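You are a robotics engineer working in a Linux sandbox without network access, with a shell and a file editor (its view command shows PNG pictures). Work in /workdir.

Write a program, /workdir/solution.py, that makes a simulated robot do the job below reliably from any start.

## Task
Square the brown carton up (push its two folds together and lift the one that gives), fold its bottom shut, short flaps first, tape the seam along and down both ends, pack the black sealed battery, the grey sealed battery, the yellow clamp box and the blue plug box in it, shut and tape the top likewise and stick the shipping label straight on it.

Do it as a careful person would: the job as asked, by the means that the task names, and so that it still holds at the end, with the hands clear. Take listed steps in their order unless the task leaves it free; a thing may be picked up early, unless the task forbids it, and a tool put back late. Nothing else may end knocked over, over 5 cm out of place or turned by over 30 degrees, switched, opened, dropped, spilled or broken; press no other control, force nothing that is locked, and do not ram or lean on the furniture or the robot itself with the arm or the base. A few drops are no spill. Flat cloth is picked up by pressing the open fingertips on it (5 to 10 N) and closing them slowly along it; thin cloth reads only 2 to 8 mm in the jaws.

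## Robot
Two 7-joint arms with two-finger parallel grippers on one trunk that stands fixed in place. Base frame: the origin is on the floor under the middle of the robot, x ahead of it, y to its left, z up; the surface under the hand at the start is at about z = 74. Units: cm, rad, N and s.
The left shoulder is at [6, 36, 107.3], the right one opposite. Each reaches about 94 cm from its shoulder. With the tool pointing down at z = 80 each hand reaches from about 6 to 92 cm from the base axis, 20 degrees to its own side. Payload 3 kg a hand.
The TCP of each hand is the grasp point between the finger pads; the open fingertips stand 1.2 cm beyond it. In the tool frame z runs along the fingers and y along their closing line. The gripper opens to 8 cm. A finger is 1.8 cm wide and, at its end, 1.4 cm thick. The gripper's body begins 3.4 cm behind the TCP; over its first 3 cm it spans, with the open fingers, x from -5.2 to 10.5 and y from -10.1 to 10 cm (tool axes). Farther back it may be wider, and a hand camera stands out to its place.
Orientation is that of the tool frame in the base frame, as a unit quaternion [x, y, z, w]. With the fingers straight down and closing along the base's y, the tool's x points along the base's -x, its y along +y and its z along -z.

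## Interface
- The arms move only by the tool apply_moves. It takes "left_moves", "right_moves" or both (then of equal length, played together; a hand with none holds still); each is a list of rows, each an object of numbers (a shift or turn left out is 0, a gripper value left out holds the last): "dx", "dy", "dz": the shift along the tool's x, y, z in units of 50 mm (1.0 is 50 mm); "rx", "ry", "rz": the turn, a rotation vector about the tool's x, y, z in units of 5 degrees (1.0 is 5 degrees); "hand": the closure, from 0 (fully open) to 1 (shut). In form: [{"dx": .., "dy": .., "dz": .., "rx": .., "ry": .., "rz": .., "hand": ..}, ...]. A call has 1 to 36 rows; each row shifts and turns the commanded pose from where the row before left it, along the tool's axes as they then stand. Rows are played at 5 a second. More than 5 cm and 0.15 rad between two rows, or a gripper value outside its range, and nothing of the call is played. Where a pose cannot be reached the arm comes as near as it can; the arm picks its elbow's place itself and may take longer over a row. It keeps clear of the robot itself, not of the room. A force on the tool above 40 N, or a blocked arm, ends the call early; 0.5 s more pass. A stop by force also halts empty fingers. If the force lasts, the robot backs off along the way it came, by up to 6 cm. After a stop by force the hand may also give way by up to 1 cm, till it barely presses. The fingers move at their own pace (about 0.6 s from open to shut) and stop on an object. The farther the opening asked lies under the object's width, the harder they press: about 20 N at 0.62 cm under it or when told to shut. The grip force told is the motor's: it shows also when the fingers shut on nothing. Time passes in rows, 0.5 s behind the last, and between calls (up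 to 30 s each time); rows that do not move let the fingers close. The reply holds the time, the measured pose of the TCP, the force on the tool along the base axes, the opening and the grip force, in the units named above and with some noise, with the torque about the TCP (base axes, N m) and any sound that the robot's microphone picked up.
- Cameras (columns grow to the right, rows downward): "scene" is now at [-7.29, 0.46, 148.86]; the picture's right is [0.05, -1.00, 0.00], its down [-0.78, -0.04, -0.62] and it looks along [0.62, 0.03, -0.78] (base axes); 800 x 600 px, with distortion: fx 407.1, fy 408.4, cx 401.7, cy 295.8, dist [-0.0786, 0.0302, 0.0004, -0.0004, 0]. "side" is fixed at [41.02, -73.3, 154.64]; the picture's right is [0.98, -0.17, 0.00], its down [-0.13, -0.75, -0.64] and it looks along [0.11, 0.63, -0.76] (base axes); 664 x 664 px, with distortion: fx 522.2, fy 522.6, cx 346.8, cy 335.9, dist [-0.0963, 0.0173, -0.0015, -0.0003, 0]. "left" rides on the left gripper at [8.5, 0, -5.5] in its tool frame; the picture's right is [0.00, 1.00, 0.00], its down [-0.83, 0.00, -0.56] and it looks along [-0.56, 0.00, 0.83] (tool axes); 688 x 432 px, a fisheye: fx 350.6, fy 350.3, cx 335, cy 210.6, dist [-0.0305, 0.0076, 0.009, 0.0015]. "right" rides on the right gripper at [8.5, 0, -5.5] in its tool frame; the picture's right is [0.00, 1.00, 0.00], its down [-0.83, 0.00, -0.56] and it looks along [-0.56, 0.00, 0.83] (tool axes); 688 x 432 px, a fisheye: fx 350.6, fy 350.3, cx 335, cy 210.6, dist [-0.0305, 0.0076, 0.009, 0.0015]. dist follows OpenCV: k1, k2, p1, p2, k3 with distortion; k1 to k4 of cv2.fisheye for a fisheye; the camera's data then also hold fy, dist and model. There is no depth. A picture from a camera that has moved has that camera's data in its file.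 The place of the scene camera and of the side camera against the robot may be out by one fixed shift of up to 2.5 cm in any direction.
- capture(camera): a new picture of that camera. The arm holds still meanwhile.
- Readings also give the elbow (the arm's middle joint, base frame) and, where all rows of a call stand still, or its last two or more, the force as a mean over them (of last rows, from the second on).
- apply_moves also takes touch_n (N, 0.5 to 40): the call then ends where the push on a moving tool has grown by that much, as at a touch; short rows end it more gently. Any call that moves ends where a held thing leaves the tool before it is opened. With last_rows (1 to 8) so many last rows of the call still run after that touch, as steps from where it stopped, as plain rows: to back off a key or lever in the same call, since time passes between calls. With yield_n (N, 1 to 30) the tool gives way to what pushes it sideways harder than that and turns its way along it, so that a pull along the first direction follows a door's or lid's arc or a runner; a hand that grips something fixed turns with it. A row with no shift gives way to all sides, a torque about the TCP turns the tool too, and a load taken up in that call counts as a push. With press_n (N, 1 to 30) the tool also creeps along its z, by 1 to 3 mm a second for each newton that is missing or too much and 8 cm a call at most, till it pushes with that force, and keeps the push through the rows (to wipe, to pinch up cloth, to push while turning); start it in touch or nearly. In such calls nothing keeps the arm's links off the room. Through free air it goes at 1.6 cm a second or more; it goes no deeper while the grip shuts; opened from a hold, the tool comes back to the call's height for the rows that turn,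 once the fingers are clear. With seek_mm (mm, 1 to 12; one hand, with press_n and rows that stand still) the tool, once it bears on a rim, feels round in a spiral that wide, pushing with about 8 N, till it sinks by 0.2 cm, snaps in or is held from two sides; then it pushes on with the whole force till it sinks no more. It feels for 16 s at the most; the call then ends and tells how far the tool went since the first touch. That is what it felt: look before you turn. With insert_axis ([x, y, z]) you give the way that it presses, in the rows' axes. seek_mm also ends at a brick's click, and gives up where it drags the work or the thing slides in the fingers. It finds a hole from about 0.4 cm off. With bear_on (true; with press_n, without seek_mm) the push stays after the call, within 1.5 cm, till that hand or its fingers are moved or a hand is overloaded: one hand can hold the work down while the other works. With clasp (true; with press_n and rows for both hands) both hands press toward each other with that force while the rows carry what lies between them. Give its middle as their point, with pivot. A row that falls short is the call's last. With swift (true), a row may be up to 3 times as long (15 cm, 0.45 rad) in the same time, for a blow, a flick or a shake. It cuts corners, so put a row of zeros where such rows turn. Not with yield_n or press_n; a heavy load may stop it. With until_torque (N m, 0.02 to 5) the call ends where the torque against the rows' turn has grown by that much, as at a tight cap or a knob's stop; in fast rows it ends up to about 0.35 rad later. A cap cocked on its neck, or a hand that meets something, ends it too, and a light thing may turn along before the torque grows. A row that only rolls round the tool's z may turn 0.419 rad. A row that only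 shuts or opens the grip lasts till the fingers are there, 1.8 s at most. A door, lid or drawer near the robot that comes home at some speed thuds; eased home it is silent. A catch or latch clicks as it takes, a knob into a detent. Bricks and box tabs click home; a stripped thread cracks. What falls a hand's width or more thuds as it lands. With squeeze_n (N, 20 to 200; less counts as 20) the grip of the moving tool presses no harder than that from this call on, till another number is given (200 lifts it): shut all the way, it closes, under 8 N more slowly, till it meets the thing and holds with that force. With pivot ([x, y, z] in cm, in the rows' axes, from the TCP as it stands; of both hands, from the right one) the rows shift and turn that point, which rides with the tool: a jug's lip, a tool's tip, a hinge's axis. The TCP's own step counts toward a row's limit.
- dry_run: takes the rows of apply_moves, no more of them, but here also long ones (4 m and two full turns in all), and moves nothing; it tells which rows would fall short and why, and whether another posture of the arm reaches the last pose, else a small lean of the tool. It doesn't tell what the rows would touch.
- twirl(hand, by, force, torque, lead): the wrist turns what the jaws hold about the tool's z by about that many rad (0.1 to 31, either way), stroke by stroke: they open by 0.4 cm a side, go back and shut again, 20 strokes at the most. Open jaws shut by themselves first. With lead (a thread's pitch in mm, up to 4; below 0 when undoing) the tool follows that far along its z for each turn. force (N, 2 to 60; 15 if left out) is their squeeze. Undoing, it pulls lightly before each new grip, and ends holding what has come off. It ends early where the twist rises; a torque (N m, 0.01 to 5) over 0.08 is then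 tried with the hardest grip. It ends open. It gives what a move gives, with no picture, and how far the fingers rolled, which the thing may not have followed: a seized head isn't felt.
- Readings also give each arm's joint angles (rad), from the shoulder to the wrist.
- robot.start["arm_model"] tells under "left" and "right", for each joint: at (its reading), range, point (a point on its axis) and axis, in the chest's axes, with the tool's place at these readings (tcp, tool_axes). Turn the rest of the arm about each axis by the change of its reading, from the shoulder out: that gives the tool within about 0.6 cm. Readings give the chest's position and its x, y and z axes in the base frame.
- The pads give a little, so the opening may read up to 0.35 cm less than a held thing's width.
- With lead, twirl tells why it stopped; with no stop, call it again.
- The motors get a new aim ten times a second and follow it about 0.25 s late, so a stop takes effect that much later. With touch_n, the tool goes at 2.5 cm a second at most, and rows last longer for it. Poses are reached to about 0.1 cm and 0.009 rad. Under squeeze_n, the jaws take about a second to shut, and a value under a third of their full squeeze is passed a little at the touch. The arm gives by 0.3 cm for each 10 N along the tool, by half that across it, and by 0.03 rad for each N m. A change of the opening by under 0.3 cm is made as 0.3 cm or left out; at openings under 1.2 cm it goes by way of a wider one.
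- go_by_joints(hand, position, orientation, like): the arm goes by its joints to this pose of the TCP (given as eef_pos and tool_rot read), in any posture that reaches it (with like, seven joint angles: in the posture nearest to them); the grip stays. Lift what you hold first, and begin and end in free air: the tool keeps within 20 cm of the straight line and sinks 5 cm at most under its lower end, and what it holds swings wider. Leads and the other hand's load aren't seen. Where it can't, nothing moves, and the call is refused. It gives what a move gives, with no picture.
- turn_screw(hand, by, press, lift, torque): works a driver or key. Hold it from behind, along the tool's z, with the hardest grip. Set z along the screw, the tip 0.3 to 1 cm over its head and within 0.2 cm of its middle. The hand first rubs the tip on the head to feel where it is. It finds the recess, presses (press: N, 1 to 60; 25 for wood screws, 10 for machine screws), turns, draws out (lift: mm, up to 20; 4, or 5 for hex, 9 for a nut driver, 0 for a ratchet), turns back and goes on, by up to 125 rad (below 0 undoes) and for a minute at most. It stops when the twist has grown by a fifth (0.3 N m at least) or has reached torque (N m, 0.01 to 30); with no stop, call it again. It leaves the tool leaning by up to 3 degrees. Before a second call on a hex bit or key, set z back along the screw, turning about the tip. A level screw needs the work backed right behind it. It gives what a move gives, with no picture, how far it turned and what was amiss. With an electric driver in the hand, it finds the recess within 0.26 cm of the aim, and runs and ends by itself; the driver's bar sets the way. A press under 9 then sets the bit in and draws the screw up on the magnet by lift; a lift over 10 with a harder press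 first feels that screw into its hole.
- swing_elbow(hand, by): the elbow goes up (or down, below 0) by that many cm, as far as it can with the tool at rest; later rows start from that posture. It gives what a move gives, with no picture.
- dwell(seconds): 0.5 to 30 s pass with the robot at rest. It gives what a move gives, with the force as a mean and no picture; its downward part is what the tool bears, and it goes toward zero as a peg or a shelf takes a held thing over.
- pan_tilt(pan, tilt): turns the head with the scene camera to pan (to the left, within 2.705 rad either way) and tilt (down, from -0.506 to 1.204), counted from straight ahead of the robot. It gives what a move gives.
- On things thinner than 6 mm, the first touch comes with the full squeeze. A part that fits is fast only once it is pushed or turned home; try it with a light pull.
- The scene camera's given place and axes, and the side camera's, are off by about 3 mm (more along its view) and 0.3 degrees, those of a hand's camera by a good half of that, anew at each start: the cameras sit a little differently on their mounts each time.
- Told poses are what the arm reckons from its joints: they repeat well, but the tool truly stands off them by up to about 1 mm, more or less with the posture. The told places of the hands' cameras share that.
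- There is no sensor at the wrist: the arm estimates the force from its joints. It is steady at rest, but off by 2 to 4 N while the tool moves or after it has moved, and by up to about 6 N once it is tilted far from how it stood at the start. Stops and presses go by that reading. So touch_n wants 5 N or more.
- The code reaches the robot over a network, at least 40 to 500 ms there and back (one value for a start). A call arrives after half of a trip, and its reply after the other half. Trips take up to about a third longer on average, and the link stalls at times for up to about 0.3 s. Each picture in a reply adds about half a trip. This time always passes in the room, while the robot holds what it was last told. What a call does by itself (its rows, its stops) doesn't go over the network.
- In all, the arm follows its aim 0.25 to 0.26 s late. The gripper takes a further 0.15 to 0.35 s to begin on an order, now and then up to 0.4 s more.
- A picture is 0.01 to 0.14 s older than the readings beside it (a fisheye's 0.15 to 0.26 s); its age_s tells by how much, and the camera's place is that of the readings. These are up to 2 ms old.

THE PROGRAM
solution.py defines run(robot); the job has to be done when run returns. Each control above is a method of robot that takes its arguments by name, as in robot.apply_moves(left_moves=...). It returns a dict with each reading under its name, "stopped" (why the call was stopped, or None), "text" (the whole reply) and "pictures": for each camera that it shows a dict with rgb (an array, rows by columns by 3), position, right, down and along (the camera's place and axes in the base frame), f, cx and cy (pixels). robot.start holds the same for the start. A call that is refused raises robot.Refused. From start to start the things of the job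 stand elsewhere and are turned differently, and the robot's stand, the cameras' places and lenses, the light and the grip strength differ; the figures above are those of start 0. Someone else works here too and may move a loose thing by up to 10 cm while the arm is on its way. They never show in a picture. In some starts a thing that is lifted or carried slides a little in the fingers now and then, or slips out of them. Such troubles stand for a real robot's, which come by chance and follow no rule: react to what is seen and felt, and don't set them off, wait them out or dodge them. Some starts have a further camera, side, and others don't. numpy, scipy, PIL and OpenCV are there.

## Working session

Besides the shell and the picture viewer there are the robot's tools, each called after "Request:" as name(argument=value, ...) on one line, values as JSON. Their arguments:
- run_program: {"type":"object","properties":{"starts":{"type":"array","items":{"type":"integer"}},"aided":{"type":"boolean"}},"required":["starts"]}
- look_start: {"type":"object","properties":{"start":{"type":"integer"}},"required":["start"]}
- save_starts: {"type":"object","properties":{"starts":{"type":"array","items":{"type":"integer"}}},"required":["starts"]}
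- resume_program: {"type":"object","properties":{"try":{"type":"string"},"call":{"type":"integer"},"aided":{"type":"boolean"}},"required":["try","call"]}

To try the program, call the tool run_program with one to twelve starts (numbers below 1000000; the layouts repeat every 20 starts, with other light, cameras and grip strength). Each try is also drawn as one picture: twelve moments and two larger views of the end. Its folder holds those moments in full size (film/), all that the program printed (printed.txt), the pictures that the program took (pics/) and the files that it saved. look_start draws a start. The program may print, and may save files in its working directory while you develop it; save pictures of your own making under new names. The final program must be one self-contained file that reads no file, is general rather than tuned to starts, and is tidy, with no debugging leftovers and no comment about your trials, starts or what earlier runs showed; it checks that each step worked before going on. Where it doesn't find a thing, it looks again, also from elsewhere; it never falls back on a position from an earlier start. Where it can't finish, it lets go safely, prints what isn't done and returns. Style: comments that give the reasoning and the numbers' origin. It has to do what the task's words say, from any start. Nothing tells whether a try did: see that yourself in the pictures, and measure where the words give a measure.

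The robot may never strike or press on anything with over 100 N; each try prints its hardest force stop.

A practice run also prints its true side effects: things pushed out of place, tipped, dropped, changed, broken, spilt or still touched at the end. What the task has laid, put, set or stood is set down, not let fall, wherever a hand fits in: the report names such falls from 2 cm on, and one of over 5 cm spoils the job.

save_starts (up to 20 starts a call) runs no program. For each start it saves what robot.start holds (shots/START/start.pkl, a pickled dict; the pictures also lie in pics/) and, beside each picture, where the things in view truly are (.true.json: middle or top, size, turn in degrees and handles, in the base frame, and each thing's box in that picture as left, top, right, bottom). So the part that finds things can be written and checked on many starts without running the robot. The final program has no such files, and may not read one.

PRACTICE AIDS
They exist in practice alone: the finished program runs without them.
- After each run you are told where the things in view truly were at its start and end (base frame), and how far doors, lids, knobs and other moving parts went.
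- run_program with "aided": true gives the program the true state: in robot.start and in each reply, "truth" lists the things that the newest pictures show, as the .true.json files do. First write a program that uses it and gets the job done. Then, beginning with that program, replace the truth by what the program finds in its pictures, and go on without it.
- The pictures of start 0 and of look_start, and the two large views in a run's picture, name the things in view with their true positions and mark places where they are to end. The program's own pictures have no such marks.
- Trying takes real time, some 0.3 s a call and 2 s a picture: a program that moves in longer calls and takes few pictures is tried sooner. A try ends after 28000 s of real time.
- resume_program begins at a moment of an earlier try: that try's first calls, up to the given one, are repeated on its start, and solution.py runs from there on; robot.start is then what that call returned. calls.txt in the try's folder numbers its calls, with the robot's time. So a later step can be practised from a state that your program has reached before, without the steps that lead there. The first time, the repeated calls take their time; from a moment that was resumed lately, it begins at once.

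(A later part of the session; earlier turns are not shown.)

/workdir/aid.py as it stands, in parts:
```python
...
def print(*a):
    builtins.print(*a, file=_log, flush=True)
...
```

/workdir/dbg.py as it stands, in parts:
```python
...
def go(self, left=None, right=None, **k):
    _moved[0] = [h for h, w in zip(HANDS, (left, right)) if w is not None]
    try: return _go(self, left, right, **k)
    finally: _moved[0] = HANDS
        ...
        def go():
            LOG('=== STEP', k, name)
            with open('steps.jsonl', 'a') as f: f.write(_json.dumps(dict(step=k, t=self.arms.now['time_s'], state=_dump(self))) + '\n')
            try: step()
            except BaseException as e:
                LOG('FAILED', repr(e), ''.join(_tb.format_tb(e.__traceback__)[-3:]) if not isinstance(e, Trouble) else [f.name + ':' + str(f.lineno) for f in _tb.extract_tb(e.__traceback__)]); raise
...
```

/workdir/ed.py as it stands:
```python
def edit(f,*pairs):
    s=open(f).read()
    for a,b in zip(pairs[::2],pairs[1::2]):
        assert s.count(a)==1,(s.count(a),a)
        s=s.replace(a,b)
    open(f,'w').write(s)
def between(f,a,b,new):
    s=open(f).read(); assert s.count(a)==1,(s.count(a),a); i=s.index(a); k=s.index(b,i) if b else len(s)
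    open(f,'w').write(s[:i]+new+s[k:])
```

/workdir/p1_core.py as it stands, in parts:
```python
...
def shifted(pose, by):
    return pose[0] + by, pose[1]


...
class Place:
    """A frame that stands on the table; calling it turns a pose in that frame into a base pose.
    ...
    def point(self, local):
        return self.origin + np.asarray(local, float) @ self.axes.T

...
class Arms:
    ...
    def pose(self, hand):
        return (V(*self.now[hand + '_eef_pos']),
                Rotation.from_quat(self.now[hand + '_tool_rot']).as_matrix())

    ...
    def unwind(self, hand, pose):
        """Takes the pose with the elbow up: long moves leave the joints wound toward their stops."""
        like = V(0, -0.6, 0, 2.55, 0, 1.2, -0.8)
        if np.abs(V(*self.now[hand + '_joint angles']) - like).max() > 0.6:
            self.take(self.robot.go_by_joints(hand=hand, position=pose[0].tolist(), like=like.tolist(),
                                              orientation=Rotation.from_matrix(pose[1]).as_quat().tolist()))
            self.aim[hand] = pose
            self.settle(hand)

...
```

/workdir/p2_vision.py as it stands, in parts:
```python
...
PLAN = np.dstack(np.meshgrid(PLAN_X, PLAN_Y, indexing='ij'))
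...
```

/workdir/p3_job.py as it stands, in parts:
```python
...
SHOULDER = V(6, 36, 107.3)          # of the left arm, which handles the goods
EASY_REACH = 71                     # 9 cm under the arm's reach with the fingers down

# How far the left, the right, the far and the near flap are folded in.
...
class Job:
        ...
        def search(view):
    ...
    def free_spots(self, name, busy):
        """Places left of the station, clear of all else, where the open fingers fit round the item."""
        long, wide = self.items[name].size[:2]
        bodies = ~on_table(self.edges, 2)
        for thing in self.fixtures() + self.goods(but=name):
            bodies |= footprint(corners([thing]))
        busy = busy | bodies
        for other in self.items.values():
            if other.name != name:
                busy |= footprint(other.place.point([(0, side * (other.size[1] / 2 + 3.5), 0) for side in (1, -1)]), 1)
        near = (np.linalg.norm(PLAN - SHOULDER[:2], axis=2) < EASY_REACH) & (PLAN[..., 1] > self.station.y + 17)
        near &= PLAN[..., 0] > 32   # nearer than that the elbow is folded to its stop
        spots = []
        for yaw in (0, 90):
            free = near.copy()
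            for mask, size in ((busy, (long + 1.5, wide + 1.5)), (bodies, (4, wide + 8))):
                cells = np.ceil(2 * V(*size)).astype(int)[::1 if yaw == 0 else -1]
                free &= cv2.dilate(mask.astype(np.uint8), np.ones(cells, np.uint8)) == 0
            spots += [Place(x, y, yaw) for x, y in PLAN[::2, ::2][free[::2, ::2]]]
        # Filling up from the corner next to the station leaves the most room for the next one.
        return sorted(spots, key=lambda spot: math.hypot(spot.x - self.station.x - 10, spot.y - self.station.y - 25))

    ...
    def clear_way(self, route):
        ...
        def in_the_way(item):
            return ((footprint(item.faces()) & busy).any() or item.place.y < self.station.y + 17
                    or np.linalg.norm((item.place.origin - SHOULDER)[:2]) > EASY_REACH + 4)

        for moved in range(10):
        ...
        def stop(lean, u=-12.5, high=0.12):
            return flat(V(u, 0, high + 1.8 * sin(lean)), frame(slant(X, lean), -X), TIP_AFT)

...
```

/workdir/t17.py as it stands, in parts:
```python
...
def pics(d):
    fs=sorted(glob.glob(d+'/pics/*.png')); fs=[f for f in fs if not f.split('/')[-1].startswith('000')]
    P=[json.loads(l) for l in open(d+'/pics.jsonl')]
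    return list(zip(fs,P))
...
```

```bash
cd /workdir && for d in runs/123_start1{42,44,49,50,52,54,56,59,60} runs/120_start1*; do echo "${d#runs/} "; grep -h "see_gun:8\|take_gun:.*J\[\|run_tape:.* R.*J\[" $d/log.txt | awk '/take_gun/{print "   " prev; print "   " $2,$3,$(NF); n=1; next} /run_tape/&&n{print "   " $2,$3, $0~/J\[/ ? substr($0,index($0,"J["),38):""; n=0} /see_gun.*J\[/{prev=$2" "substr($0,index($0,"J["),38)}' | paste - - - | cut -c1-230; done 2>/dev/null | head -60
```

```text
123_start142 
   see_gun:868 J[-0.1,-0.4,0.1,2.7,-0.1,1.0,-0.6]  	   take_gun:892 R[41.7,-37.0,81.0] J[0.3,0.1,-0.1,2.8,1.2,0.1,-1.6]	   run_tape:1019 R[56.5,7.5,111.5] J[0.4,0.2,0.2,2.0,1.8,1.0,0.8] rip, ri
   see_gun:868 J[0.3,-0.4,-0.3,2.7,-0.2,1.0,-0.4]  	   take_gun:892 R[41.1,-36.9,80.9] J[0.8,0.2,-0.6,2.8,1.3,0.2,-1.7]	   run_tape:1019 R[56.3,6.6,103.1] J[0.8,0.3,-0.3,2.1,1.9,1.2,0.6] rip, r
123_start144 
   see_gun:868 J[-0.2,-0.4,-0.1,2.7,-0.2,1.0,-0.7]  	   take_gun:892 R[41.0,-45.8,80.9] J[0.2,0.2,-0.3,2.8,1.1,0.2,-1.8]	   run_tape:1019 R[56.6,6.7,111.3] J[0.4,0.2,0.1,2.0,1.7,1.0,0.8] rip, ri
   see_gun:868 J[0.5,-0.5,-0.7,2.7,-0.5,1.1,-0.5]  	   take_gun:892 R[40.6,-46.2,81.0] J[1.9,-0.2,-2.3,2.9,-0.1,0.0,-0.9]	   run_tape:1019 R[56.7,6.4,102.9] J[2.4,-1.4,-1.7,2.2,-0.0,0.0,1.5]  
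   see_gun:868 J[-0.2,-0.4,-0.1,2.7,-0.3,1.0,-0.8]  	   take_gun:892 R[39.4,-47.9,81.0] J[0.2,0.1,-0.4,2.8,1.1,0.2,-1.9]	   run_tape:1019 R[56.3,6.5,102.9] J[0.4,0.3,0.1,2.1,1.8,1.1,0.6] rip, ri
123_start149 
   see_gun:868 J[-0.1,-0.5,0.1,2.8,-0.1,1.0,-0.6]  	   take_gun:892 R[36.5,-37.5,80.8] J[-0.5,0.1,0.7,2.9,1.4,0.0,-1.8]	   run_tape:1019 R[56.9,9.4,111.3] J[-0.1,0.3,0.7,2.0,1.6,0.9,0.8] rip, r
   see_gun:868 J[0.3,-0.6,-0.4,2.9,-0.3,1.1,-0.3]  	   take_gun:892 R[36.2,-37.5,80.9] J[-1.5,-0.4,1.8,2.9,1.6,0.4,-1.8]	   run_tape:1019 R[56.2,9.2,103.0] J[-1.8,-0.5,2.3,2.0,2.0,1.3,0.7] rip, 
123_start150 
   see_gun:868 J[-0.2,0.1,-0.2,2.3,-0.2,1.0,-0.9]  	   take_gun:892 R[51.6,-57.0,80.9] J[-0.4,0.4,-0.0,2.4,0.5,0.3,-1.5]	   run_tape:1019 R[56.3,6.7,111.3] J[-0.1,0.2,0.7,2.1,1.7,0.9,0.7] rip, r
   see_gun:868 J[0.2,0.1,-0.6,2.3,-0.2,1.0,-0.9]  	   take_gun:892 R[51.4,-57.3,81.0] J[-0.0,0.4,-0.4,2.4,0.8,0.4,-1.6]	   run_tape:1019 R[56.0,6.8,103.0] J[0.2,0.3,0.3,2.1,1.8,1.0,0.6] rip, ri
123_start152 
   see_gun:868 J[-0.2,-0.5,-0.2,2.8,-0.3,1.0,-0.8]  	   take_gun:892 R[36.5,-48.6,80.9] J[0.5,0.1,-0.7,2.9,1.2,0.2,-2.0]	   run_tape:1019 R[52.5,7.1,111.4] J[0.8,0.1,-0.2,2.2,1.8,1.0,0.7] rip, r
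   see_gun:868 J[-0.2,-0.5,-0.1,2.8,-0.3,1.0,-0.8]  	   take_gun:892 R[36.2,-48.8,81.0] J[0.5,0.1,-0.8,2.9,1.2,0.2,-2.0]	   run_tape:1019 R[52.4,6.9,103.0] J[0.7,0.2,-0.1,2.2,1.9,1.1,0.6] rip, r
123_start154 
   see_gun:868 J[-0.1,-0.4,-0.1,2.8,-0.2,1.0,-0.8]  	   take_gun:892 R[39.8,-42.2,81.0] J[0.4,0.1,-0.4,2.8,1.2,0.2,-1.9]	   run_tape:1019 R[56.3,6.9,111.5] J[0.6,0.2,-0.1,2.1,1.8,1.1,0.8] rip, r
   see_gun:868 J[-0.1,-0.4,-0.0,2.8,-0.2,1.0,-0.8]  	   take_gun:892 R[40.0,-42.4,80.9] J[0.3,0.1,-0.4,2.8,1.1,0.2,-1.9]	   run_tape:1019 R[56.5,6.5,103.1] J[0.5,0.3,-0.0,2.1,1.9,1.1,0.6] rip, r
   see_gun:868 J[-0.6,-0.5,0.4,2.8,-0.0,0.9,-1.0]  	   take_gun:892 R[39.0,-44.7,81.0] J[-0.2,0.1,0.1,2.9,1.0,0.2,-1.9]	   run_tape:1019 R[57.2,6.2,102.8] J[-0.1,0.4,0.6,2.1,1.8,0.9,0.5]  
123_start156 
   see_gun:868 J[-0.1,-0.2,0.0,2.6,-0.2,1.0,-0.6]  	   take_gun:892 R[46.7,-40.1,80.9] J[-0.1,0.2,0.1,2.7,0.8,0.1,-1.4]	   run_tape:1019 R[56.3,7.3,111.2] J[0.0,0.2,0.5,2.0,1.7,1.0,0.8] rip, ri
   see_gun:868 J[0.4,-0.2,-0.5,2.5,-0.3,1.0,-0.5]  	   take_gun:892 R[47.0,-40.4,81.0] J[0.4,0.2,-0.4,2.7,1.0,0.2,-1.6]	   run_tape:1019 R[56.5,7.1,102.8] J[0.4,0.3,0.1,2.1,1.8,1.1,0.6] rip, ri
123_start159 
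   see_gun:868 J[-0.1,-0.3,0.0,2.7,-0.1,1.0,-0.5]  	   take_gun:892 R[42.0,-37.4,81.0] J[0.2,0.1,-0.1,2.8,1.2,0.1,-1.5]	   run_tape:1019 R[56.4,6.9,111.4] J[0.3,0.2,0.2,2.1,1.7,1.0,0.8] rip, ri
   see_gun:868 J[0.2,-0.4,-0.2,2.7,-0.2,1.0,-0.4]  	   take_gun:892 R[41.6,-37.3,80.9] J[0.8,0.2,-0.6,2.8,1.3,0.2,-1.6]	   run_tape:1019 R[56.3,6.9,103.0] J[0.7,0.3,-0.2,2.1,1.9,1.1,0.6] rip, r
123_start160 
   see_gun:868 J[-0.2,-0.1,-0.2,2.5,-0.2,1.0,-0.8]  	   take_gun:892 R[46.9,-53.5,81.0] J[-0.2,0.3,-0.1,2.6,0.7,0.2,-1.6]	   run_tape:1019 R[56.9,7.0,111.3] J[0.0,0.2,0.5,2.0,1.7,1.0,0.8] rip, ri
   see_gun:868 J[-0.2,-0.1,-0.2,2.5,-0.2,1.0,-0.8]  	   take_gun:892 R[46.6,-53.7,81.0] J[-0.3,0.3,-0.1,2.6,0.7,0.2,-1.6]	   run_tape:1019 R[56.1,6.8,102.9] J[-0.1,0.4,0.7,2.1,1.7,0.9,0.5] rip, r
120_start141 
   see_gun:858 J[-0.1,-0.5,0.0,2.9,-0.1,1.0,-0.6]  	   take_gun:882 R[36.5,-39.1,81.0] J[-1.5,-0.5,1.8,2.9,1.7,0.6,-1.9]	   run_tape:1005 R[55.2,7.8,111.4] J[-1.6,-0.3,2.1,2.1,2.0,1.2,0.8] rip, 
   see_gun:858 J[-0.1,-0.5,0.0,2.8,-0.1,1.0,-0.6]  	   take_gun:882 R[36.5,-39.1,81.0] J[-0.5,0.1,0.6,2.9,1.4,0.0,-1.8]	   see_gun:858 J[0.0,-0.3,0.1,2.6,-0.1,1.0,-0.5]  
   take_gun:882 R[44.0,-30.8,80.9] J[0.1,0.2,0.1,2.8,0.9,0.1,-1.3]	   run_tape:1005 R[55.2,7.0,103.0] J[0.1,0.3,0.4,2.1,1.8,1.0,0.6] rip, ri	
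120_start143 
   see_gun:858 J[-0.2,-0.5,-0.1,2.8,-0.3,1.0,-0.7]  	   take_gun:882 R[36.4,-45.9,80.9] J[0.6,0.1,-0.7,2.9,1.3,0.2,-2.0]	   run_tape:1005 R[55.8,7.3,111.4] J[0.5,0.2,0.1,2.1,1.8,1.0,0.8] rip, ri
   see_gun:858 J[-0.2,-0.5,-0.1,2.8,-0.3,1.0,-0.7]  	   take_gun:882 R[36.5,-46.3,81.0] J[0.7,0.1,-0.8,2.9,1.3,0.2,-2.0]	   run_tape:1005 R[56.3,6.9,103.0] J[0.4,0.3,0.1,2.1,1.8,1.1,0.6] rip, ri
120_start145 
   see_gun:858 J[-0.0,-0.2,0.1,2.6,-0.1,1.0,-0.5]  	   take_gun:882 R[46.5,-35.0,81.0] J[-0.0,0.2,0.1,2.7,0.7,0.1,-1.2]	   run_tape:1005 R[55.6,7.2,111.3] J[0.0,0.2,0.5,2.1,1.7,1.0,0.7] rip, ri
   see_gun:858 J[-0.0,-0.2,0.1,2.6,-0.1,1.0,-0.5]  	   take_gun:882 R[46.4,-35.4,80.9] J[-0.0,0.2,0.1,2.7,0.7,0.1,-1.2]	   run_tape:1005 R[56.1,6.6,102.9] J[-0.1,0.4,0.6,2.1,1.8,0.9,0.5] rip, r
120_start146 
   see_gun:858 J[-0.1,-0.2,-0.1,2.5,-0.2,1.0,-0.7]  	   take_gun:882 R[46.4,-45.1,80.9] J[-0.1,0.2,-0.0,2.7,0.8,0.2,-1.5]	   run_tape:1005 R[55.6,7.0,111.4] J[0.0,0.2,0.5,2.1,1.7,1.0,0.8] rip, ri
   see_gun:858 J[-0.1,-0.2,-0.1,2.6,-0.2,1.0,-0.7]  	   take_gun:882 R[46.1,-45.6,80.9] J[-0.1,0.2,-0.0,2.7,0.8,0.2,-1.5]	   run_tape:1005 R[56.2,6.8,102.9] J[-0.0,0.4,0.6,2.1,1.8,0.9,0.6] rip, r
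120_start148 
   see_gun:858 J[-0.1,0.0,-0.1,2.3,-0.1,1.1,-0.4]  	   take_gun:882 R[54.0,-43.8,81.0] J[-0.2,0.3,0.1,2.5,0.3,0.1,-0.6]	   run_tape:1005 R[55.7,6.9,111.3] J[-0.4,0.3,0.9,2.1,1.7,0.9,0.7] rip, r
   see_gun:858 J[-0.1,0.0,-0.0,2.3,-0.1,1.1,-0.3]  	   take_gun:882 R[53.9,-44.1,81.0] J[-0.2,0.3,0.1,2.5,0.3,0.1,-0.6]	   run_tape:1005 R[56.5,6.8,102.9] J[-0.4,0.5,1.0,2.1,1.6,0.7,0.5] rip, r
120_start153 
   see_gun:858 J[-0.2,-0.5,-0.1,2.8,-0.2,1.0,-0.7]  	   take_gun:882 R[36.7,-45.0,80.9] J[0.5,0.1,-0.6,2.9,1.3,0.2,-2.0]	   run_tape:1005 R[55.9,7.6,111.4] J[0.4,0.2,0.1,2.1,1.8,1.0,0.8] rip, ri
   see_gun:858 J[0.1,-0.5,-0.4,2.8,-0.4,1.1,-0.6]  	   take_gun:882 R[36.6,-45.2,80.9] J[1.6,-0.2,-2.0,3.0,0.1,-0.0,-1.1]	   run_tape:1005 R[56.2,7.0,102.9] J[1.2,0.4,-0.8,2.1,2.0,1.3,0.7] rip, r
120_start155 
   see_gun:858 J[-0.2,-0.3,-0.2,2.6,-0.3,1.0,-0.8]  	   take_gun:882 R[41.6,-50.7,80.8] J[-0.0,0.2,-0.2,2.7,1.0,0.2,-1.8]	   run_tape:1005 R[56.5,6.7,111.4] J[0.1,0.2,0.4,2.0,1.7,1.0,0.8] rip, ri
   see_gun:858 J[-0.2,-0.3,-0.2,2.6,-0.3,1.0,-0.8]  	   take_gun:882 R[41.3,-51.5,80.9] J[-0.0,0.2,-0.2,2.7,1.0,0.2,-1.8]	   run_tape:1005 R[56.0,6.7,103.0] J[0.1,0.3,0.5,2.1,1.8,1.0,0.6] rip, ri
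120_start158 
   see_gun:858 J[-0.1,-0.0,-0.1,2.4,-0.2,1.0,-0.8]  	   take_gun:882 R[51.1,-49.9,81.0] J[-0.3,0.3,-0.0,2.5,0.6,0.2,-1.4]	   run_tape:1005 R[56.3,6.7,111.4] J[-0.1,0.2,0.6,2.1,1.7,0.9,0.7] rip, r
   see_gun:858 J[0.2,-0.0,-0.5,2.4,-0.2,1.0,-0.7]  	   take_gun:882 R[50.7,-50.0,81.0] J[0.0,0.3,-0.3,2.5,0.8,0.3,-1.6]	   run_tape:1005 R[56.5,6.2,103.0] J[0.2,0.3,0.3,2.1,1.8,1.0,0.6] rip, ri
```

```bash
cd /workdir && sed -i 's/- like).max() > 0.6:/- like).max() > 0.25:/' p1_core.py && sed -n '/def put_in/,$p' p3_job.py && grep -n "label" p2_vision.py
```

```text
    def put_in(self, item, end, lean, opening):
        arms, (long, wide, high) = self.arms, item.size

        def inside(x, height, lean=0, y=PACK_Y):
            return self.box(V(x, y, height), rot(Y, -lean) @ frame(-Z, Y))

        # As far toward the end as the hand's body (10.3 to each side, 3.4 up) stays 0.4 cm off the wall.
        x = end * (11.6 - 10.3 * cos(lean) + 3.4 * sin(lean))
        down = FLOOR + (high - GRIP_DEPTH) * cos(lean) + wide / 2 * sin(lean)
        above, low = FLOOR + high + TERMINALS + 2, 4.1
        # The item passes the right wall's edge with 1 cm to spare; only then does the camera need room at the left flap.
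        entry, passed = long / 2 - 7.5, self.crease + high - GRIP_DEPTH - 0.6
        if not self.carry(item, inside(0, 27, y=entry)):
            return
        if not arms.go(left=[inside(0, passed, y=entry), inside(0, passed - 1, y=-3.2), inside(0, 11, y=-3.2),
                             inside(end * 0.8, above + 1.5)], step=2, may_stop=True):
            arms.go(left=[inside(x, down + 2, end * lean), inside(x, down - 0.05, end * lean)], step=0.4, turn=3, touch_n=12)
        if arms.pose('left')[0][2] > TABLE + down + 1.6 and self.still_holds(item):
            raise Trouble('the %s does not go into the carton' % item.name)
        del self.put_back['left']
        if not self.holds(item):
            return
        # Opening slowly lets a leaning item settle onto its base.
        arms.go(left=[(*arms.aim['left'], gap) for gap in np.linspace(wide, min(OPEN, wide + (3 if lean else 1)), 4)])
        arms.go(left=[inside(x, above + 0.6, end * lean), inside(-end * 0.9, above)], step=1, turn=5)
        if opening is not None:
            arms.jaws(0, 'left')
            if lean > 10:
                arms.go(left=inside(-end * 0.9, low), step=0.5, touch_n=12)
            else:       # it stands too near the middle for upright fingers to get behind it
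                arms.go(left=[inside(-end * 3.1, above - 0.4, -end * 20), inside(-end * 3.1, low + 1.1, -end * 20),
                              inside(-end, low + 0.7)], step=0.5, turn=4, touch_n=15)
            blocked = arms.go(left=inside(end * 1.3, low, -4 if lean > 10 else 0), step=0.5, turn=4, touch_n=20)
            if opening and not blocked:
                arms.go(left=[(*arms.aim['left'], gap) for gap in np.linspace(0.8, opening, 10)])
                arms.jaws(4, 'left')
        arms.go(left=[inside(0, above), inside(0, 11, y=-3.3), inside(0, 27, y=-3.3)], step=3)

    def count_in(self):
        """Measures the area in the carton where no card shows from above, at the height of the goods' tops.

        If that has grown by a good part of the next item's smallest side, the item is in.
        """
        self.arms.travel(27, OPEN, left=self.box(V(0, 1, 27), frame(-Z, Y)))
        grid = [(x, y, 4.5) for x in np.arange(-11.5, 11.6, 0.5) for y in np.arange(-8, 8.1, 0.5)]
        before, self.filled = self.filled, (1 - self.view('left').share('brown', self.box.point(grid))) * len(grid) / 4
        for name in [name for name, *_ in PACKING if name in self.items][:1]:
            if self.filled - before > 0.4 * GOODS[name][1] * min(GOODS[name][2:]):
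                del self.items[name]

    def pack_item(self, name, end, lean, opening):
        for _ in range(5):
            local, item = self.pick(name), self.items[name]
            if abs(local[1][2, 0]) > 0.1:                   # taken at a slant, it would not go in upright
                self.set_aside(name, local, self.kept_free())
                continue
            self.put_in(item, end, lean, opening)
            self.count_in()
            if name not in self.items:
                return
            self.find_item(name)
        raise Trouble('the %s could not be packed' % name)

    def pack(self):
        """The right hand holds its flap out of the way, and the carton with it, while the left one packs.

        It needs 52 degrees to keep clear of the left hand. A flap that springs back from there by more
        than about 15 degrees slowly tips the empty carton, so it is first bent well beyond.
        """
        self.spread_flap(72, 52)
        at_rest = self.flaps
        self.see_box((0, -52, 0, 0))
        self.flaps = at_rest
        self.count_in()
        for name, *how in PACKING:
            if name in self.items:
                self.pack_item(name, *how)
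        self.release_flap(52)

    # -------------------------------------------------------------------------- labelling

    @staticmethod
    def on_label_end(place, deg, gap, lean, lift=0.0):
        """The inner finger's pad at the label's near end, while that end is bent up by `deg`.

        The end stands 3.8 cm out over the feeder's lip. The place is that of the label's middle.
        """
        axes = frame(slant(X, lean), -Y)
        across = X * cos(lean) + Z * sin(lean)
        return (*place(V(-1.9 - 3.8 * cos(deg), 0, 3.8 * sin(deg) + lift) + gap / 2 * across + 0.4 * axes[:, 2], axes), gap)

    def take_label(self):
        arms = self.arms
        for _ in range(4):
            arms.travel(24, OPEN, right=look_pose(self.label.point((-9, -3, 30)), self.label.point((0, 0, LABEL_HIGH)), -X - Y))
            view, before = self.view('right'), self.label
            place, fit = see_label([view], [(before.x, before.y, before.yaw)])
            self.label = place if fit > 0.55 else self.find('label', lambda view: search_label(view, on_table(self.edges)), view)
            if fit > 0.55 and place.apart(before) < 3:
                break
        else:
            raise Trouble('the label was not seen clearly')

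        def end(deg, gap, lean=27):
            return self.on_label_end(self.label, deg, gap, lean, LABEL_HIGH)

        # One finger lifts the free end while the other hovers over the label; then they close on it.
        # The hand leans less at first, or its body would brush the tape gun.
        forward, level = self.label.axes[:, 0], end(0, 5.7, 20)
        arms.travel(16, 5.7, right=shifted(level, 4 * Z - 3 * forward))
        arms.go(right=[shifted(level, -3 * forward), shifted(level, 0.1 * forward)], step=1)
        arms.go(right=[shifted(end(*point), 0.1 * forward) for point in ((15, 5.7, 23), (30, 5.7, 27))], step=0.5)
        arms.go(right=[end(*point) for point in ((33, 4.6), (40, 3.2), (50, 2.2), (58, 1.2), (63, 0.3), (63, 0), (63, 0))])
        arms.jaws(0, 'right', squeeze_n=40)
        held = arms.aim['right']
        arms.go(right=[shifted(held, ahead * forward + up * Z) for ahead, up in ((1, 2), (2, 5), (2, 9), (0, 14))], step=1.2)
        bed = cloud(((-1, -3, LABEL_HIGH), (5, 3, LABEL_HIGH)))
        if self.view('right').share('white', self.label.point(bed)) > 0.6:
            raise Trouble('the label is still on its feeder')

    def stick_label(self):
        arms, top = self.arms, self.crease + 1.5 * BOARD
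        self.park()
        self.attempt(self.take_label, self.see_box)
        place = Place(*self.box.point(LABEL_AT)[:2], self.box.yaw)

        def hanging(x, high, lean):
            return place(V(x, 0, top + high), frame(slant(X, lean), -Y))

        # The far end touches first, and the rest is rolled down from it.
        arms.go(right=hanging(1, 13, 40), step=3)
        arms.go(right=[hanging(0, 8, 40), hanging(-2.5, 5.5, 35), hanging(-3.5, 3.3, 27)], step=1)
        arms.go(right=[self.on_label_end(place, *point, top) for point in
                       ((63, 1.5, 24), (63, 3, 19), (60, 4.5, 14), (56, 6, 9), (52, 7.5, 4), (48, 7.5, 0), (42, 7.5, -4))])
        arms.go(right=self.on_label_end(place, 33, 7.5, -4, top), step=0.2)
        # The outer finger presses the label down at its far end, in its middle and at its near end.
        pressing = arms.aim['right']
        for back in (0, 3.8, 7.5):
            spot = shifted(pressing, -back * place.axes[:, 0])
            if back:
                arms.go(right=[shifted(arms.aim['right'], 0.7 * Z), shifted(spot, 0.5 * Z)], step=0.5)
            arms.go(right=shifted(spot, -1.0 * Z), step=0.15, touch_n=10)
        arms.go(right=hanging(0, 14, 0), step=3)
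        views = self.watch(self.box.point(top * Z))
        (_, _, yaw), fit = refine(views, 'white', standing(LABEL + top * Z), (place.x, place.y, place.yaw), (2, 2, 15),
                                  (2, 1.2, 0.8, 0.5, 0.35))
        LOG('# label', yaw - place.yaw, fit)
        if fit < 0.4 or abs(yaw - place.yaw) > 6:           # its outer edge is hard to tell from the light table behind it
            raise Trouble('the label is not seen to lie flat and straight on the carton')

    # -------------------------------------------------------------------------- the whole

    def steps(self):
        def step(work, look_again):
            return lambda: self.attempt(work, look_again)

        return [('finding the things', self.survey),
                ('squaring the carton up', step(self.square, self.see_table)),
                ('standing it up', self.stand_up),
                ('folding the bottom', self.fold_bottom),
                ('taping the bottom', self.tape),
                ('turning the carton over', self.turn_upright),
                ('packing it', step(self.pack, self.see_box)),
                ('folding the top', self.shut),
                ('taping the top', self.tape),
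                ('sticking the label on', self.stick_label)]


def run(robot):
    job = Job(robot)
    steps = job.steps()
    for done, (_, step) in enumerate(steps):
        try:
            step()
        except (Trouble, robot.Refused) as why:
            job.let_go()
            print('Stopped: %s. Not done: %s.' % (why, ', '.join(name for name, _ in steps[done:])))
            return
    job.park()
372:# The label lies on its feeder, x pointing away from its free end.
488:def see_label(views, starts):
489:    """The label on its feeder: a white patch in a dark block."""
499:def search_label(view, within):
500:    found = [see_label([view], [(spot[0] + dx, spot[1], yaw) for dx in (-3, 2) for yaw in (-25, 0, 25)])
```

```bash
cd /workdir && for s in 156 154 150; do awk '/=== STEP 9/,0' runs/123_start$s/log.txt | grep -v "PIC\|refine\|park:\|watch:" | sed 's/J\[.*//' | cut -c1-170; done
```

```text
=== STEP 9 sticking the label on
1025.3 take_label:1200 R[68.1,-20.7,96.9] F[1,1,-1] g8.0  
1029.4 take_label:1215 R[66.0,-22.0,86.1] F[-0,2,1] g5.7  
1032.2 take_label:1216 R[68.5,-21.8,81.9] F[-19,-0,4] g5.9/8N   
1034.4 take_label:1217 R[69.5,-21.8,84.3] F[-1,0,1] g5.7   
1037.3 take_label:1218 R[68.5,-21.9,84.5] F[0,-2,1] g0.2   
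1038.5 take_label:1219 L[42.0,41.8,110.3] F[1,-1,1] g8.0 R[68.5,-21.9,84.5] F[0,-2,1] g0.2   
1042.2 take_label:1221 R[68.4,-21.9,98.4] F[1,-1,1] g0.0   
       > take_label ((71.9, -21.9, 0.1 deg), '[70.1, -21.5, 94.1] -88.0 t70')
1045.9 stick_labe:1236 R[53.4,2.7,97.5] F[0,0,1] g0.0 B[52.0,7.0,74.8]/0 w=89  
1049.5 stick_labe:1237 R[49.0,2.9,87.8] F[-2,1,3] g0.0   
1051.8 stick_labe:1238 R[51.4,2.8,86.3] F[-0,0,0] g7.5   
1053.4 stick_labe:1240 R[51.2,2.8,86.0] F[3,3,5] g7.5   
1055.5 stick_labe:1247 R[51.1,2.8,86.0] F[-1,1,2] g7.5   !! row 5 (right hand): TOUCH
1058.5 stick_labe:1246 R[47.2,2.8,86.3] F[2,1,-1] g7.5   
1060.8 stick_labe:1247 R[47.2,2.8,86.0] F[-1,1,3] g7.5   !! row 7 (right hand): TOUCH
1063.8 stick_labe:1246 R[43.5,2.7,86.3] F[2,-0,-0] g7.5   
1066.1 stick_labe:1247 R[43.5,2.7,86.0] F[-1,0,4] g7.5   !! row 6 (right hand): TOUCH
1068.2 stick_labe:1248 R[52.3,2.7,98.4] F[0,1,0] g7.5   
# label 4.284188977430297 0.839622641509434
=== STEP 9 sticking the label on
1152.7 take_label:1200 R[59.7,-26.5,96.8] F[-0,-2,-0] g8.0  
1156.7 take_label:1215 R[56.9,-27.8,86.2] F[-1,-1,-0] g5.7  
1159.3 take_label:1216 R[60.2,-27.8,82.0] F[-1,0,-1] g5.7   
1161.4 take_label:1217 R[60.5,-27.9,84.2] F[0,-1,0] g5.7   
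1164.4 take_label:1218 R[59.5,-27.8,84.4] F[1,0,1] g0.0   
1165.5 take_label:1219 L[41.8,41.8,110.1] F[0,0,-2] g8.0 R[59.5,-27.8,84.4] F[1,1,1] g0.0   
1169.2 take_label:1221 R[59.5,-27.8,98.4] F[1,-1,-1] g0.0   
       > take_label ((62.9, -27.9, -1.6 deg), '[60.8, -27.6, 94.7] -92.0 t69')
1172.8 stick_labe:1236 R[53.5,2.1,97.3] F[-1,-3,1] g0.0 B[52.1,6.4,74.8]/0 w=89  
1176.2 stick_labe:1237 R[49.1,2.2,87.6] F[1,-0,1] g0.0   
1178.5 stick_labe:1238 R[51.5,2.2,86.2] F[1,-1,0] g7.5   
1180.0 stick_labe:1240 R[51.4,2.2,86.0] F[3,-2,4] g7.5   
1182.0 stick_labe:1247 R[51.3,2.2,86.0] F[0,-2,2] g7.5   !! row 5 (right hand): TOUCH
1184.8 stick_labe:1246 R[47.2,2.1,86.4] F[2,-1,-0] g7.5   
1186.9 stick_labe:1247 R[47.2,2.1,86.1] F[0,-1,2] g7.5   !! row 6 (right hand): TOUCH
1189.7 stick_labe:1246 R[43.6,2.1,86.4] F[2,-1,0] g7.5   
1191.8 stick_labe:1247 R[43.6,2.2,86.0] F[1,-1,3] g7.5   !! row 6 (right hand): TOUCH
1193.9 stick_labe:1248 R[52.4,2.1,98.5] F[-2,-1,-3] g7.5   
# label -2.629705761306195 0.7757009345794392
=== STEP 9 sticking the label on
 958.3 take_label:1200 R[74.0,-44.0,96.8] F[0,2,3] g8.0  
 962.3 take_label:1215 R[71.0,-45.0,86.0] F[2,-0,1] g5.7  
 964.7 take_label:1216 R[74.1,-45.0,82.1] F[-2,1,2] g5.8   
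 966.7 take_label:1217 R[74.6,-44.9,84.4] F[1,2,-1] g5.7   
 969.2 take_label:1218 R[73.6,-44.9,84.5] F[2,2,1] g0.0   
 970.2 take_label:1219 L[41.9,41.9,110.1] F[-0,-0,-1] g8.0 R[73.6,-44.9,84.5] F[2,2,1] g0.0   
 973.9 take_label:1221 R[73.5,-45.0,98.5] F[3,1,1] g0.0   
       > take_label ((77.0, -44.9, 0.8 deg), '[75.5, -44.9, 93.7] -89.0 t69')
 978.8 stick_labe:1236 R[53.1,2.3,97.4] F[2,-1,0] g0.0 B[52.1,6.7,74.8]/0 w=89  
 982.2 stick_labe:1237 R[48.8,2.3,87.8] F[5,2,3] g0.0 B[51.7,6.7,74.8]/0 w=89  
 984.4 stick_labe:1238 R[51.2,2.3,86.4] F[-0,1,3] g7.5 B[51.8,6.8,74.8]/0 w=89  
 985.8 stick_labe:1240 R[50.9,2.3,86.0] F[2,1,6] g7.5   
 987.6 stick_labe:1247 R[50.8,2.3,86.0] F[1,1,6] g7.5   !! row 5 (right hand): TOUCH
 990.4 stick_labe:1246 R[47.2,2.3,86.4] F[0,2,1] g7.5   
 992.5 stick_labe:1247 R[47.2,2.3,86.1] F[-1,1,3] g7.5   !! row 6 (right hand): TOUCH
 995.3 stick_labe:1246 R[43.4,2.3,86.3] F[2,1,1] g7.5   
 997.4 stick_labe:1247 R[43.4,2.3,86.0] F[-1,2,5] g7.4   !! row 6 (right hand): TOUCH
 999.4 stick_labe:1248 R[52.4,2.4,98.4] F[-1,1,1] g7.5   
# label -0.21363260366771852 0.8095238095238095
```

```bash
cd /workdir && sed -n 368,378p p2_vision.py && sed -n 484,506p p2_vision.py && cat > tl5.py <<'EOF'
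import json,glob,re
for d in sorted(glob.glob('runs/1[0-2][0-9]_*')):
    try: log=open(d+'/log.txt').read()
    except: continue
    m=re.search(r'> take_label \(\(([-\d.]+), ([-\d.]+), ([-\d.]+) deg\), (.*)',log)
    if not m: continue
    P=[json.loads(l) for l in open(d+'/pics.jsonl')]
    T=[t for p in P if p['at'].startswith('take_label') for t in (p['truth'] or []) if t['name']=='shipping label']
    E=[t for p in P if p['at'].startswith('watch') for t in (p['truth'] or []) if t['name']=='shipping label']
    f=re.search(r'take_label:\d+ R\S+ (F\S+)[^\n]*\n[^\n]*take_label:\d+ R\S+ (F\S+)[^\n]*\n[^\n]*take_label:\d+ R\S+ (F\S+)',log[log.rfind('=== STEP 9'):].split('PIC',1)[1] if '=== STEP 9' in log else '')
    l=re.search(r'# label (\S+) (\S+)',log)
    if T: print(d[5:], 'est-true %.1f %.1f %.1f'%(float(m[1])-T[0]['centre'][0],float(m[2])-T[0]['centre'][1],float(m[3])-T[0]['yaw']-90), 'yaw',T[0]['yaw']+90, f and f[2], 'end', E and E[-1]['yaw']+90, l and l[1][:5])
EOF
python3 tl5.py
```

```text
# How a fallen gun can rest: its side (0 on edge, with the plate toward -y), its turn, and the height of its roll's middle.
# On edge it stands on the roll and the handle's end, on the roll and the head, or on the handle's end and the head.
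RESTS = ((1, np.eye(3), 2.95), (-1, rot(X, 180), 2.85), (0, rot(Y, -20) @ rot(X, -90), 5), (0, rot(Y, 40) @ rot(X, -90), 5),
         (0, rot(Y, 186) @ rot(X, -90), 6.1))
# The label lies on its feeder, x pointing away from its free end.
LABEL_HIGH = 7.5
LABEL = np.array([face(V(-5.7, -3.8, 0), 11.4 * X, 7.6 * Y)])
# The face of the instruction card leans back from its foot.
LEAFLET = np.array([face(V(0, -21, 0), 42 * Y, V(15.7, 0, 26.5))])
FEEDER = block((-3.0, -5.9, 0), (8.3, 5.9, LABEL_HIGH))

        return see_gun_at(view, Place(*(V(x, y) - Place(0, 0, yaw, side).point(HUB)[:2]), wrap(yaw), side))
    return Place(x, y, yaw, 0), area / 65               # about that much shows from any side


def see_label(views, starts):
    """The label on its feeder: a white patch in a dark block."""
    def worth(numbers):
        place = Place(*numbers)
        return overlap(views, 'black', place.point(FEEDER)) - 2 * overlap(views, 'black', place.point(LABEL + LABEL_HIGH * Z))

    rough = max((climb(worth, start, (2, 2, 12)) for start in starts), key=lambda found: found[1])[0]
    numbers, support = refine(views, 'white', standing(LABEL + LABEL_HIGH * Z), rough, (2, 2, 15))
    return Place(*numbers), support


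def search_label(view, within):
    found = [see_label([view], [(spot[0] + dx, spot[1], yaw) for dx in (-3, 2) for yaw in (-25, 0, 25)])
             for spot in spots(view, 'black', 5, 4, within, 3)]
    return max(found + [(None, 0.0)], key=lambda pair: pair[1])


def table_edges(view):
    """The rectangle (front, back, right, left) that holds the most light grey and the least else."""
120_start141 est-true 0.3 -0.1 -0.6 yaw -1.0 F[-8,-1,-1] end 0.0 0.259
120_start143 est-true -0.1 -0.3 0.1 yaw 4.0 F[-2,1,2] end -1.0 -0.34
120_start145 est-true 0.0 -0.1 0.0 yaw 0.0 F[-4,3,0] end 0.0 0.120
120_start146 est-true -0.1 -0.3 0.0 yaw 0.0 F[-2,0,-2] end -1.0 -0.14
120_start148 est-true 0.3 -0.3 0.2 yaw -2.0 F[-3,0,1] end 1.0 1.369
120_start153 est-true -0.1 -0.2 -0.3 yaw 0.0 F[-5,1,1] end -1.0 -1.02
120_start155 est-true -0.1 -0.4 -0.7 yaw -3.0 F[0,1,-1] end -2.0 -1.34
120_start158 est-true -0.2 -0.1 -0.1 yaw 0.0 F[-2,-0,2] end -1.0 -0.62
123_start142 est-true -0.1 0.0 -0.1 yaw 4.0 F[-2,-1,2] end -1.0 -0.95
123_start144 est-true 0.0 -0.2 -0.2 yaw 0.0 F[-4,-0,1] end 0.0 0.825
123_start149 est-true -0.2 0.0 0.5 yaw 0.0 F[-0,-0,-0] end 1.0 0.073
123_start150 est-true 0.0 -0.1 -0.2 yaw 1.0 F[-2,1,2] end 0.0 -0.21
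123_start152 est-true -0.1 0.0 0.2 yaw -3.0 F[-2,1,0] end 0.0 0.330
123_start154 est-true 0.3 -0.3 -0.6 yaw -1.0 F[-1,0,-1] end -3.0 -2.62
123_start156 est-true 0.6 -0.1 0.1 yaw 0.0 F[-19,-0,4] end 4.0 4.284
123_start159 est-true -0.2 0.2 0.2 yaw -4.0 F[-2,0,-2] end 0.0 -0.16
123_start160 est-true 0.1 0.0 0.2 yaw -5.0 F[-5,0,4] end -1.0 -0.23
```

```bash
cd /workdir && cat > e1.py <<'EOF'
from ed import *
edit('p3_job.py','''        arms.go(right=[shifted(level, -3 * forward), shifted(level, 0.1 * forward)], step=1)
''','''        arms.go(right=[shifted(level, -3 * forward), shifted(level, -0.9 * forward)], step=1)
        # The white end is hard to see against the table, so the finger feels for it.
        arms.go(right=shifted(level, 0.4 * forward), step=0.08, touch_n=5)
        miss = np.clip((arms.pose('right')[0] - level[0]) @ forward - 0.05, -0.6, 0.3)
        self.label = Place(*self.label.point(miss * X)[:2], self.label.yaw)
''')
EOF
PYTHONPATH=. python3 e1.py; sed -n '/def choose_grip/,/def kept_free/p' p3_job.py; n=$(grep -n "TROUBLE" runs/123_start159/log.txt | head -1 | cut -d: -f1); sed -n "$((n-10)),$((n+2))p" runs/123_start159/log.txt | cut -c1-260; grep -n "grey" runs/123_start159/log.txt | head -8 | cut -c1-200
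```

```text
    def choose_grip(self, name):
        """The grip from above with the least slant that is in reach and clear of everything else."""
        item, ways = self.items[name], []
        middle = item.place.point((item.size[2] - GRIP_DEPTH) * Z)
        outward = np.sign(item.place.local(middle + middle - SHOULDER)[:2] + 1e-9)
        others = self.fixtures() + self.goods(but=name)
        for pitch, lean, end in itertools.product((0, 16, 30, -16), (0, 12), (1, -1)):
            axes = item.place.axes @ rot(Y, -pitch * outward[0]) @ rot(X, lean * outward[1]) @ frame(-Z, end * X)
            roll = swing_and_roll('left', axes)[1]
            room = clearance(hand_cloud((middle, axes), item.size[1] + 2.4), others)
            if -60 < roll < 165 and room > -0.3:
                ways.append((abs(pitch) + 2 * lean + abs(roll - 45) / 20 + 40 * max(0, 1 - room), (middle, axes)))
        for _, grip in sorted(ways, key=lambda way: way[0]):
            if self.arms.reaches('left', way_over('left', self.arms.aim['left'], backed(grip, 11), 16) + [grip]):
                return grip
        raise Trouble('the %s cannot be reached' % name)

    def still_there(self, name):
        """Looks with the left hand's camera; if the item has gone, finds it anew."""
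        view, before = self.view('left'), self.items[name].place
        item, fit = see_item([view], name, [(before.x, before.y, before.yaw)])
        if fit < 0.55:
            self.find_item(name, view)
            return False
        item.place = Place(item.place.x, item.place.y, before.yaw + wrap(item.place.yaw - before.yaw, 180))
        self.items[name] = item
        return item.place.apart(before) < 2.5 and abs(item.place.yaw - before.yaw) < 15

    def holds(self, item):
        return abs(self.arms.gap('left') - item.size[1]) < 0.7

    def still_holds(self, item):
        """After a stop: fingers that have lost the item need a moment to close."""
        self.arms.wait(1)
        return self.holds(item)

    def pick(self, name):
        """Takes an item with the left hand and lifts it; returns the grip in the item's own frame."""
        arms = self.arms
        for _ in range(8):
            grip, before = self.choose_grip(name), self.items[name].place
            arms.travel(self.carrying_height(), OPEN, left=backed(grip, 11))
            if not self.still_there(name):
                continue
            item = self.items[name]
            local = V(0, 0, item.size[2] - GRIP_DEPTH), before.axes.T @ grip[1]
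            grip, opening = item.place(*local), min(OPEN, item.size[1] + 2.4)
            arms.go(left=backed(grip, 4.5), gap=opening)
            if not arms.go(left=grip, step=0.5, touch_n=12):
                arms.jaws(0, 'left', squeeze_n=60 if 'battery' in name else 20)         # the boxes are thin card
                self.put_back['left'] = lambda: self.set_down(item, local, item.place)
                if self.holds(item) and not arms.go(left=shifted(grip, 8 * Z), step=2, may_stop=True) and self.holds(item):
                    return local
                del self.put_back['left']
            arms.jaws(opening, 'left')
            arms.go(left=backed(grip, 11))
        raise Trouble('the %s could not be picked up' % name)

    def carrying_height(self):
        """Of the TCP, so that an item passes over the other goods or over the carton's open flaps."""
        return 14 if self.box is None else 27

    def carry(self, item, goal):
        """Returns whether the item is still in the fingers there."""
        arms = self.arms
        stopped = arms.go(left=way_over('left', arms.aim['left'], goal, self.carrying_height()), step=3.5, may_stop=True)
        if stopped and self.still_holds(item):
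            raise Trouble('the %s could not be carried to its place' % item.name)
        if stopped or not self.holds(item):
            self.put_back.pop('left', None)
            return False
        return True

    def set_down(self, item, local, place):
        """Returns whether the item arrived. It may have slid in the fingers, so the table is felt for."""
        grip = place(*local)
        if not self.carry(item, shifted(grip, 6.5 * Z)):
            return False
        self.arms.go(left=grip, step=0.4, touch_n=10)
        if self.arms.pose('left')[0][2] > grip[0][2] + 3 and self.still_holds(item):
            raise Trouble('something is in the way of the %s' % item.name)
        self.arms.jaws(min(OPEN, item.size[1] + 2.4), 'left')
        self.put_back.pop('left', None)
        self.arms.go(left=shifted(grip, 8 * Z))
        item.place = place
        return True

    def kept_free(self, route=()):
  41.1 set_down:350 L[71.0,42.0,78.7] F[-1,0,-0] g6.7 R[34.6,-15.0,112.2] F[-2,-0,-1] g8.0   
  42.1 set_down:352 L[71.0,41.9,86.7] F[0,1,0] g6.7   
       > reaches (True, array([35., 33., 79.]), array([ 0.,  0., -1.]))
  46.2 pick:310 L[34.6,32.6,89.8] F[-0,1,0] g8.0  J[0.7,-0.6,-0.8,3.0,-0.7,0.7,0.5]  
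  46.2 still_ther:288 PIC ['left']
       > still_there (np.True_, 'grey sealed battery', (34.8, 32.5, -5.2 deg), (9.7, 2.5, 5.2), '[34.8, 32.5, 76.9] 175.0 t0')
  48.1 pick:316 L[34.8,32.5,83.2] F[-1,0,1] g4.9   
  50.0 pick:317 L[34.8,32.4,80.9] F[-0,0,1] g4.9  J[1.6,-0.0,-1.6,3.0,-0.4,0.1,0.3]   left hand ourow 6 (row 6: the arm would meet the robot's body; short by 0.5 cm and 0.0 rad)
  50.9 pick:317 L[34.8,32.4,80.9] F[-0,0,1] g4.9  J[1.6,-0.0,-1.6,3.0,-0.4,0.1,0.3]   left hand ourow 1 (row 1: joint 4 at its end (1 is at the shoulder); short by 1.2 cm and 0.0 rad)
  51.7 pick:317 L[34.8,32.4,80.9] F[0,0,1] g4.9  J[1.6,-0.0,-1.6,3.0,-0.4,0.1,0.3]   left hand ourow 1 (row 1: joint 4 at its end (1 is at the shoulder); short by 1.7 cm and 0.0 rad)
TROUBLE Trouble('a pose is out of reach') ['clear_way:452', 'pick:317', 'go:1314', 'go:-590']
  53.0 let_go:105 L[34.8,32.4,80.9] F[-0,1,2] g7.4 R[34.6,-15.0,112.2] F[-1,-0,-0] g8.0   
  54.8 let_go:106 L[34.7,32.5,86.8] F[-1,1,0] g7.4   
14:       > find_item ('grey sealed battery', (34.6, 32.6, -3.8 deg), (9.7, 2.5, 5.2), '[34.8, 32.5, 76.9] 175.0 t0')
45:       > still_there (np.True_, 'grey sealed battery', (34.8, 32.5, -5.2 deg), (9.7, 2.5, 5.2), '[34.8, 32.5, 76.9] 175.0 t0')
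72:       > find_item ('grey sealed battery', (34.6, 32.6, -3.9 deg), (9.7, 2.5, 5.2), '[34.8, 32.5, 76.9] 175.0 t0')
77:       > still_there (np.True_, 'grey sealed battery', (34.8, 32.5, -5.3 deg), (9.7, 2.5, 5.2), '[34.8, 32.5, 76.9] 175.0 t0')
87:       > still_there (np.True_, 'grey sealed battery', (34.5, 32.8, -5.6 deg), (9.7, 2.5, 5.2), '[34.9, 32.8, 76.9] 175.0 t0')
325:       > count_in (21, ['yellow clamp box', 'blue plug box', 'black sealed battery', 'grey sealed battery'])
348:       > count_in (70, ['blue plug box', 'black sealed battery', 'grey sealed battery'])
371:       > count_in (122, ['black sealed battery', 'grey sealed battery'])
```

```bash
cd /workdir && cat > e1.py <<'EOF'
from ed import *
edit('p3_job.py','''EASY_REACH = 71                     # 9 cm under the arm's reach with the fingers down
''','''# How far from the shoulder it works with the fingers down: any nearer and the elbow is folded to its stop.
NEAR_REACH, EASY_REACH = 32.5, 71   # the second is 9 cm under the arm's full reach
''',
'''itertools.product((0, 16, 30, -16), (0, 12), (1, -1)):''','''itertools.product((0, 16, 30, -16), (0, 12, -12), (1, -1)):''',
'''            if -60 < roll < 165 and room > -0.3:
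                ways.append((abs(pitch) + 2 * lean + abs(roll - 45) / 20 + 40 * max(0, 1 - room), (middle, axes)))
''','''            cramped = max(0, NEAR_REACH - 1.5 - np.linalg.norm((middle - 18 * axes[:, 2] - SHOULDER)[:2]))    # the wrist
            if -60 < roll < 165 and room > -0.3:
                cost = abs(pitch) + 2 * abs(lean) + abs(roll - 45) / 20 + 40 * max(0, 1 - room) + 15 * cramped
                ways.append((cost, (middle, axes)))
''',
'''        near = (np.linalg.norm(PLAN - SHOULDER[:2], axis=2) < EASY_REACH) & (PLAN[..., 1] > self.station.y + 17)
        near &= PLAN[..., 0] > 32   # nearer than that the elbow is folded to its stop
''','''        reach = np.linalg.norm(PLAN - SHOULDER[:2], axis=2)
        near = (NEAR_REACH < reach) & (reach < EASY_REACH) & (PLAN[..., 0] > 32) & (PLAN[..., 1] > self.station.y + 17)
''',
'''                    or np.linalg.norm((item.place.origin - SHOULDER)[:2]) > EASY_REACH + 4)
''','''                    or not NEAR_REACH - 1.5 < np.linalg.norm((item.place.origin - SHOULDER)[:2]) < EASY_REACH + 4)
''')
EOF
PYTHONPATH=. python3 e1.py; ./mk; cat ls_
```

```text
#!/bin/bash
# ls_ runprefix : one-line events per run
for d in /workdir/runs/$1*; do echo "## $(basename $d) $(grep -c . $d/printed.txt)"; grep -E 'TROUBLE|FAILED|!!|# label|taped False|thud|crack|still_there \((np.)?False|run_tape.*snap|find_item' $d/log.txt | grep -vE "TOUCH|snap, rip|rip, snap, rip" | awk 'NR>4 || !/find_item/' | sed -E 's/ [fkrl][bt]=-?[0-9]+//g; s/B\[[^ ]* //; s/ J\[[^ ]*//; s/(bla|blu|gre|yel)\[[^ ]* //g; s/ w=[0-9]+//; s/np\.//; s/ +/ /g; s/\(the readings.*//; s/(run_tape:[0-9]+) R[^ ]* (F[^ ]* g[^ ]*).* snap/\1 \2 snap/' | cut -c1-${2:-170}; done
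```

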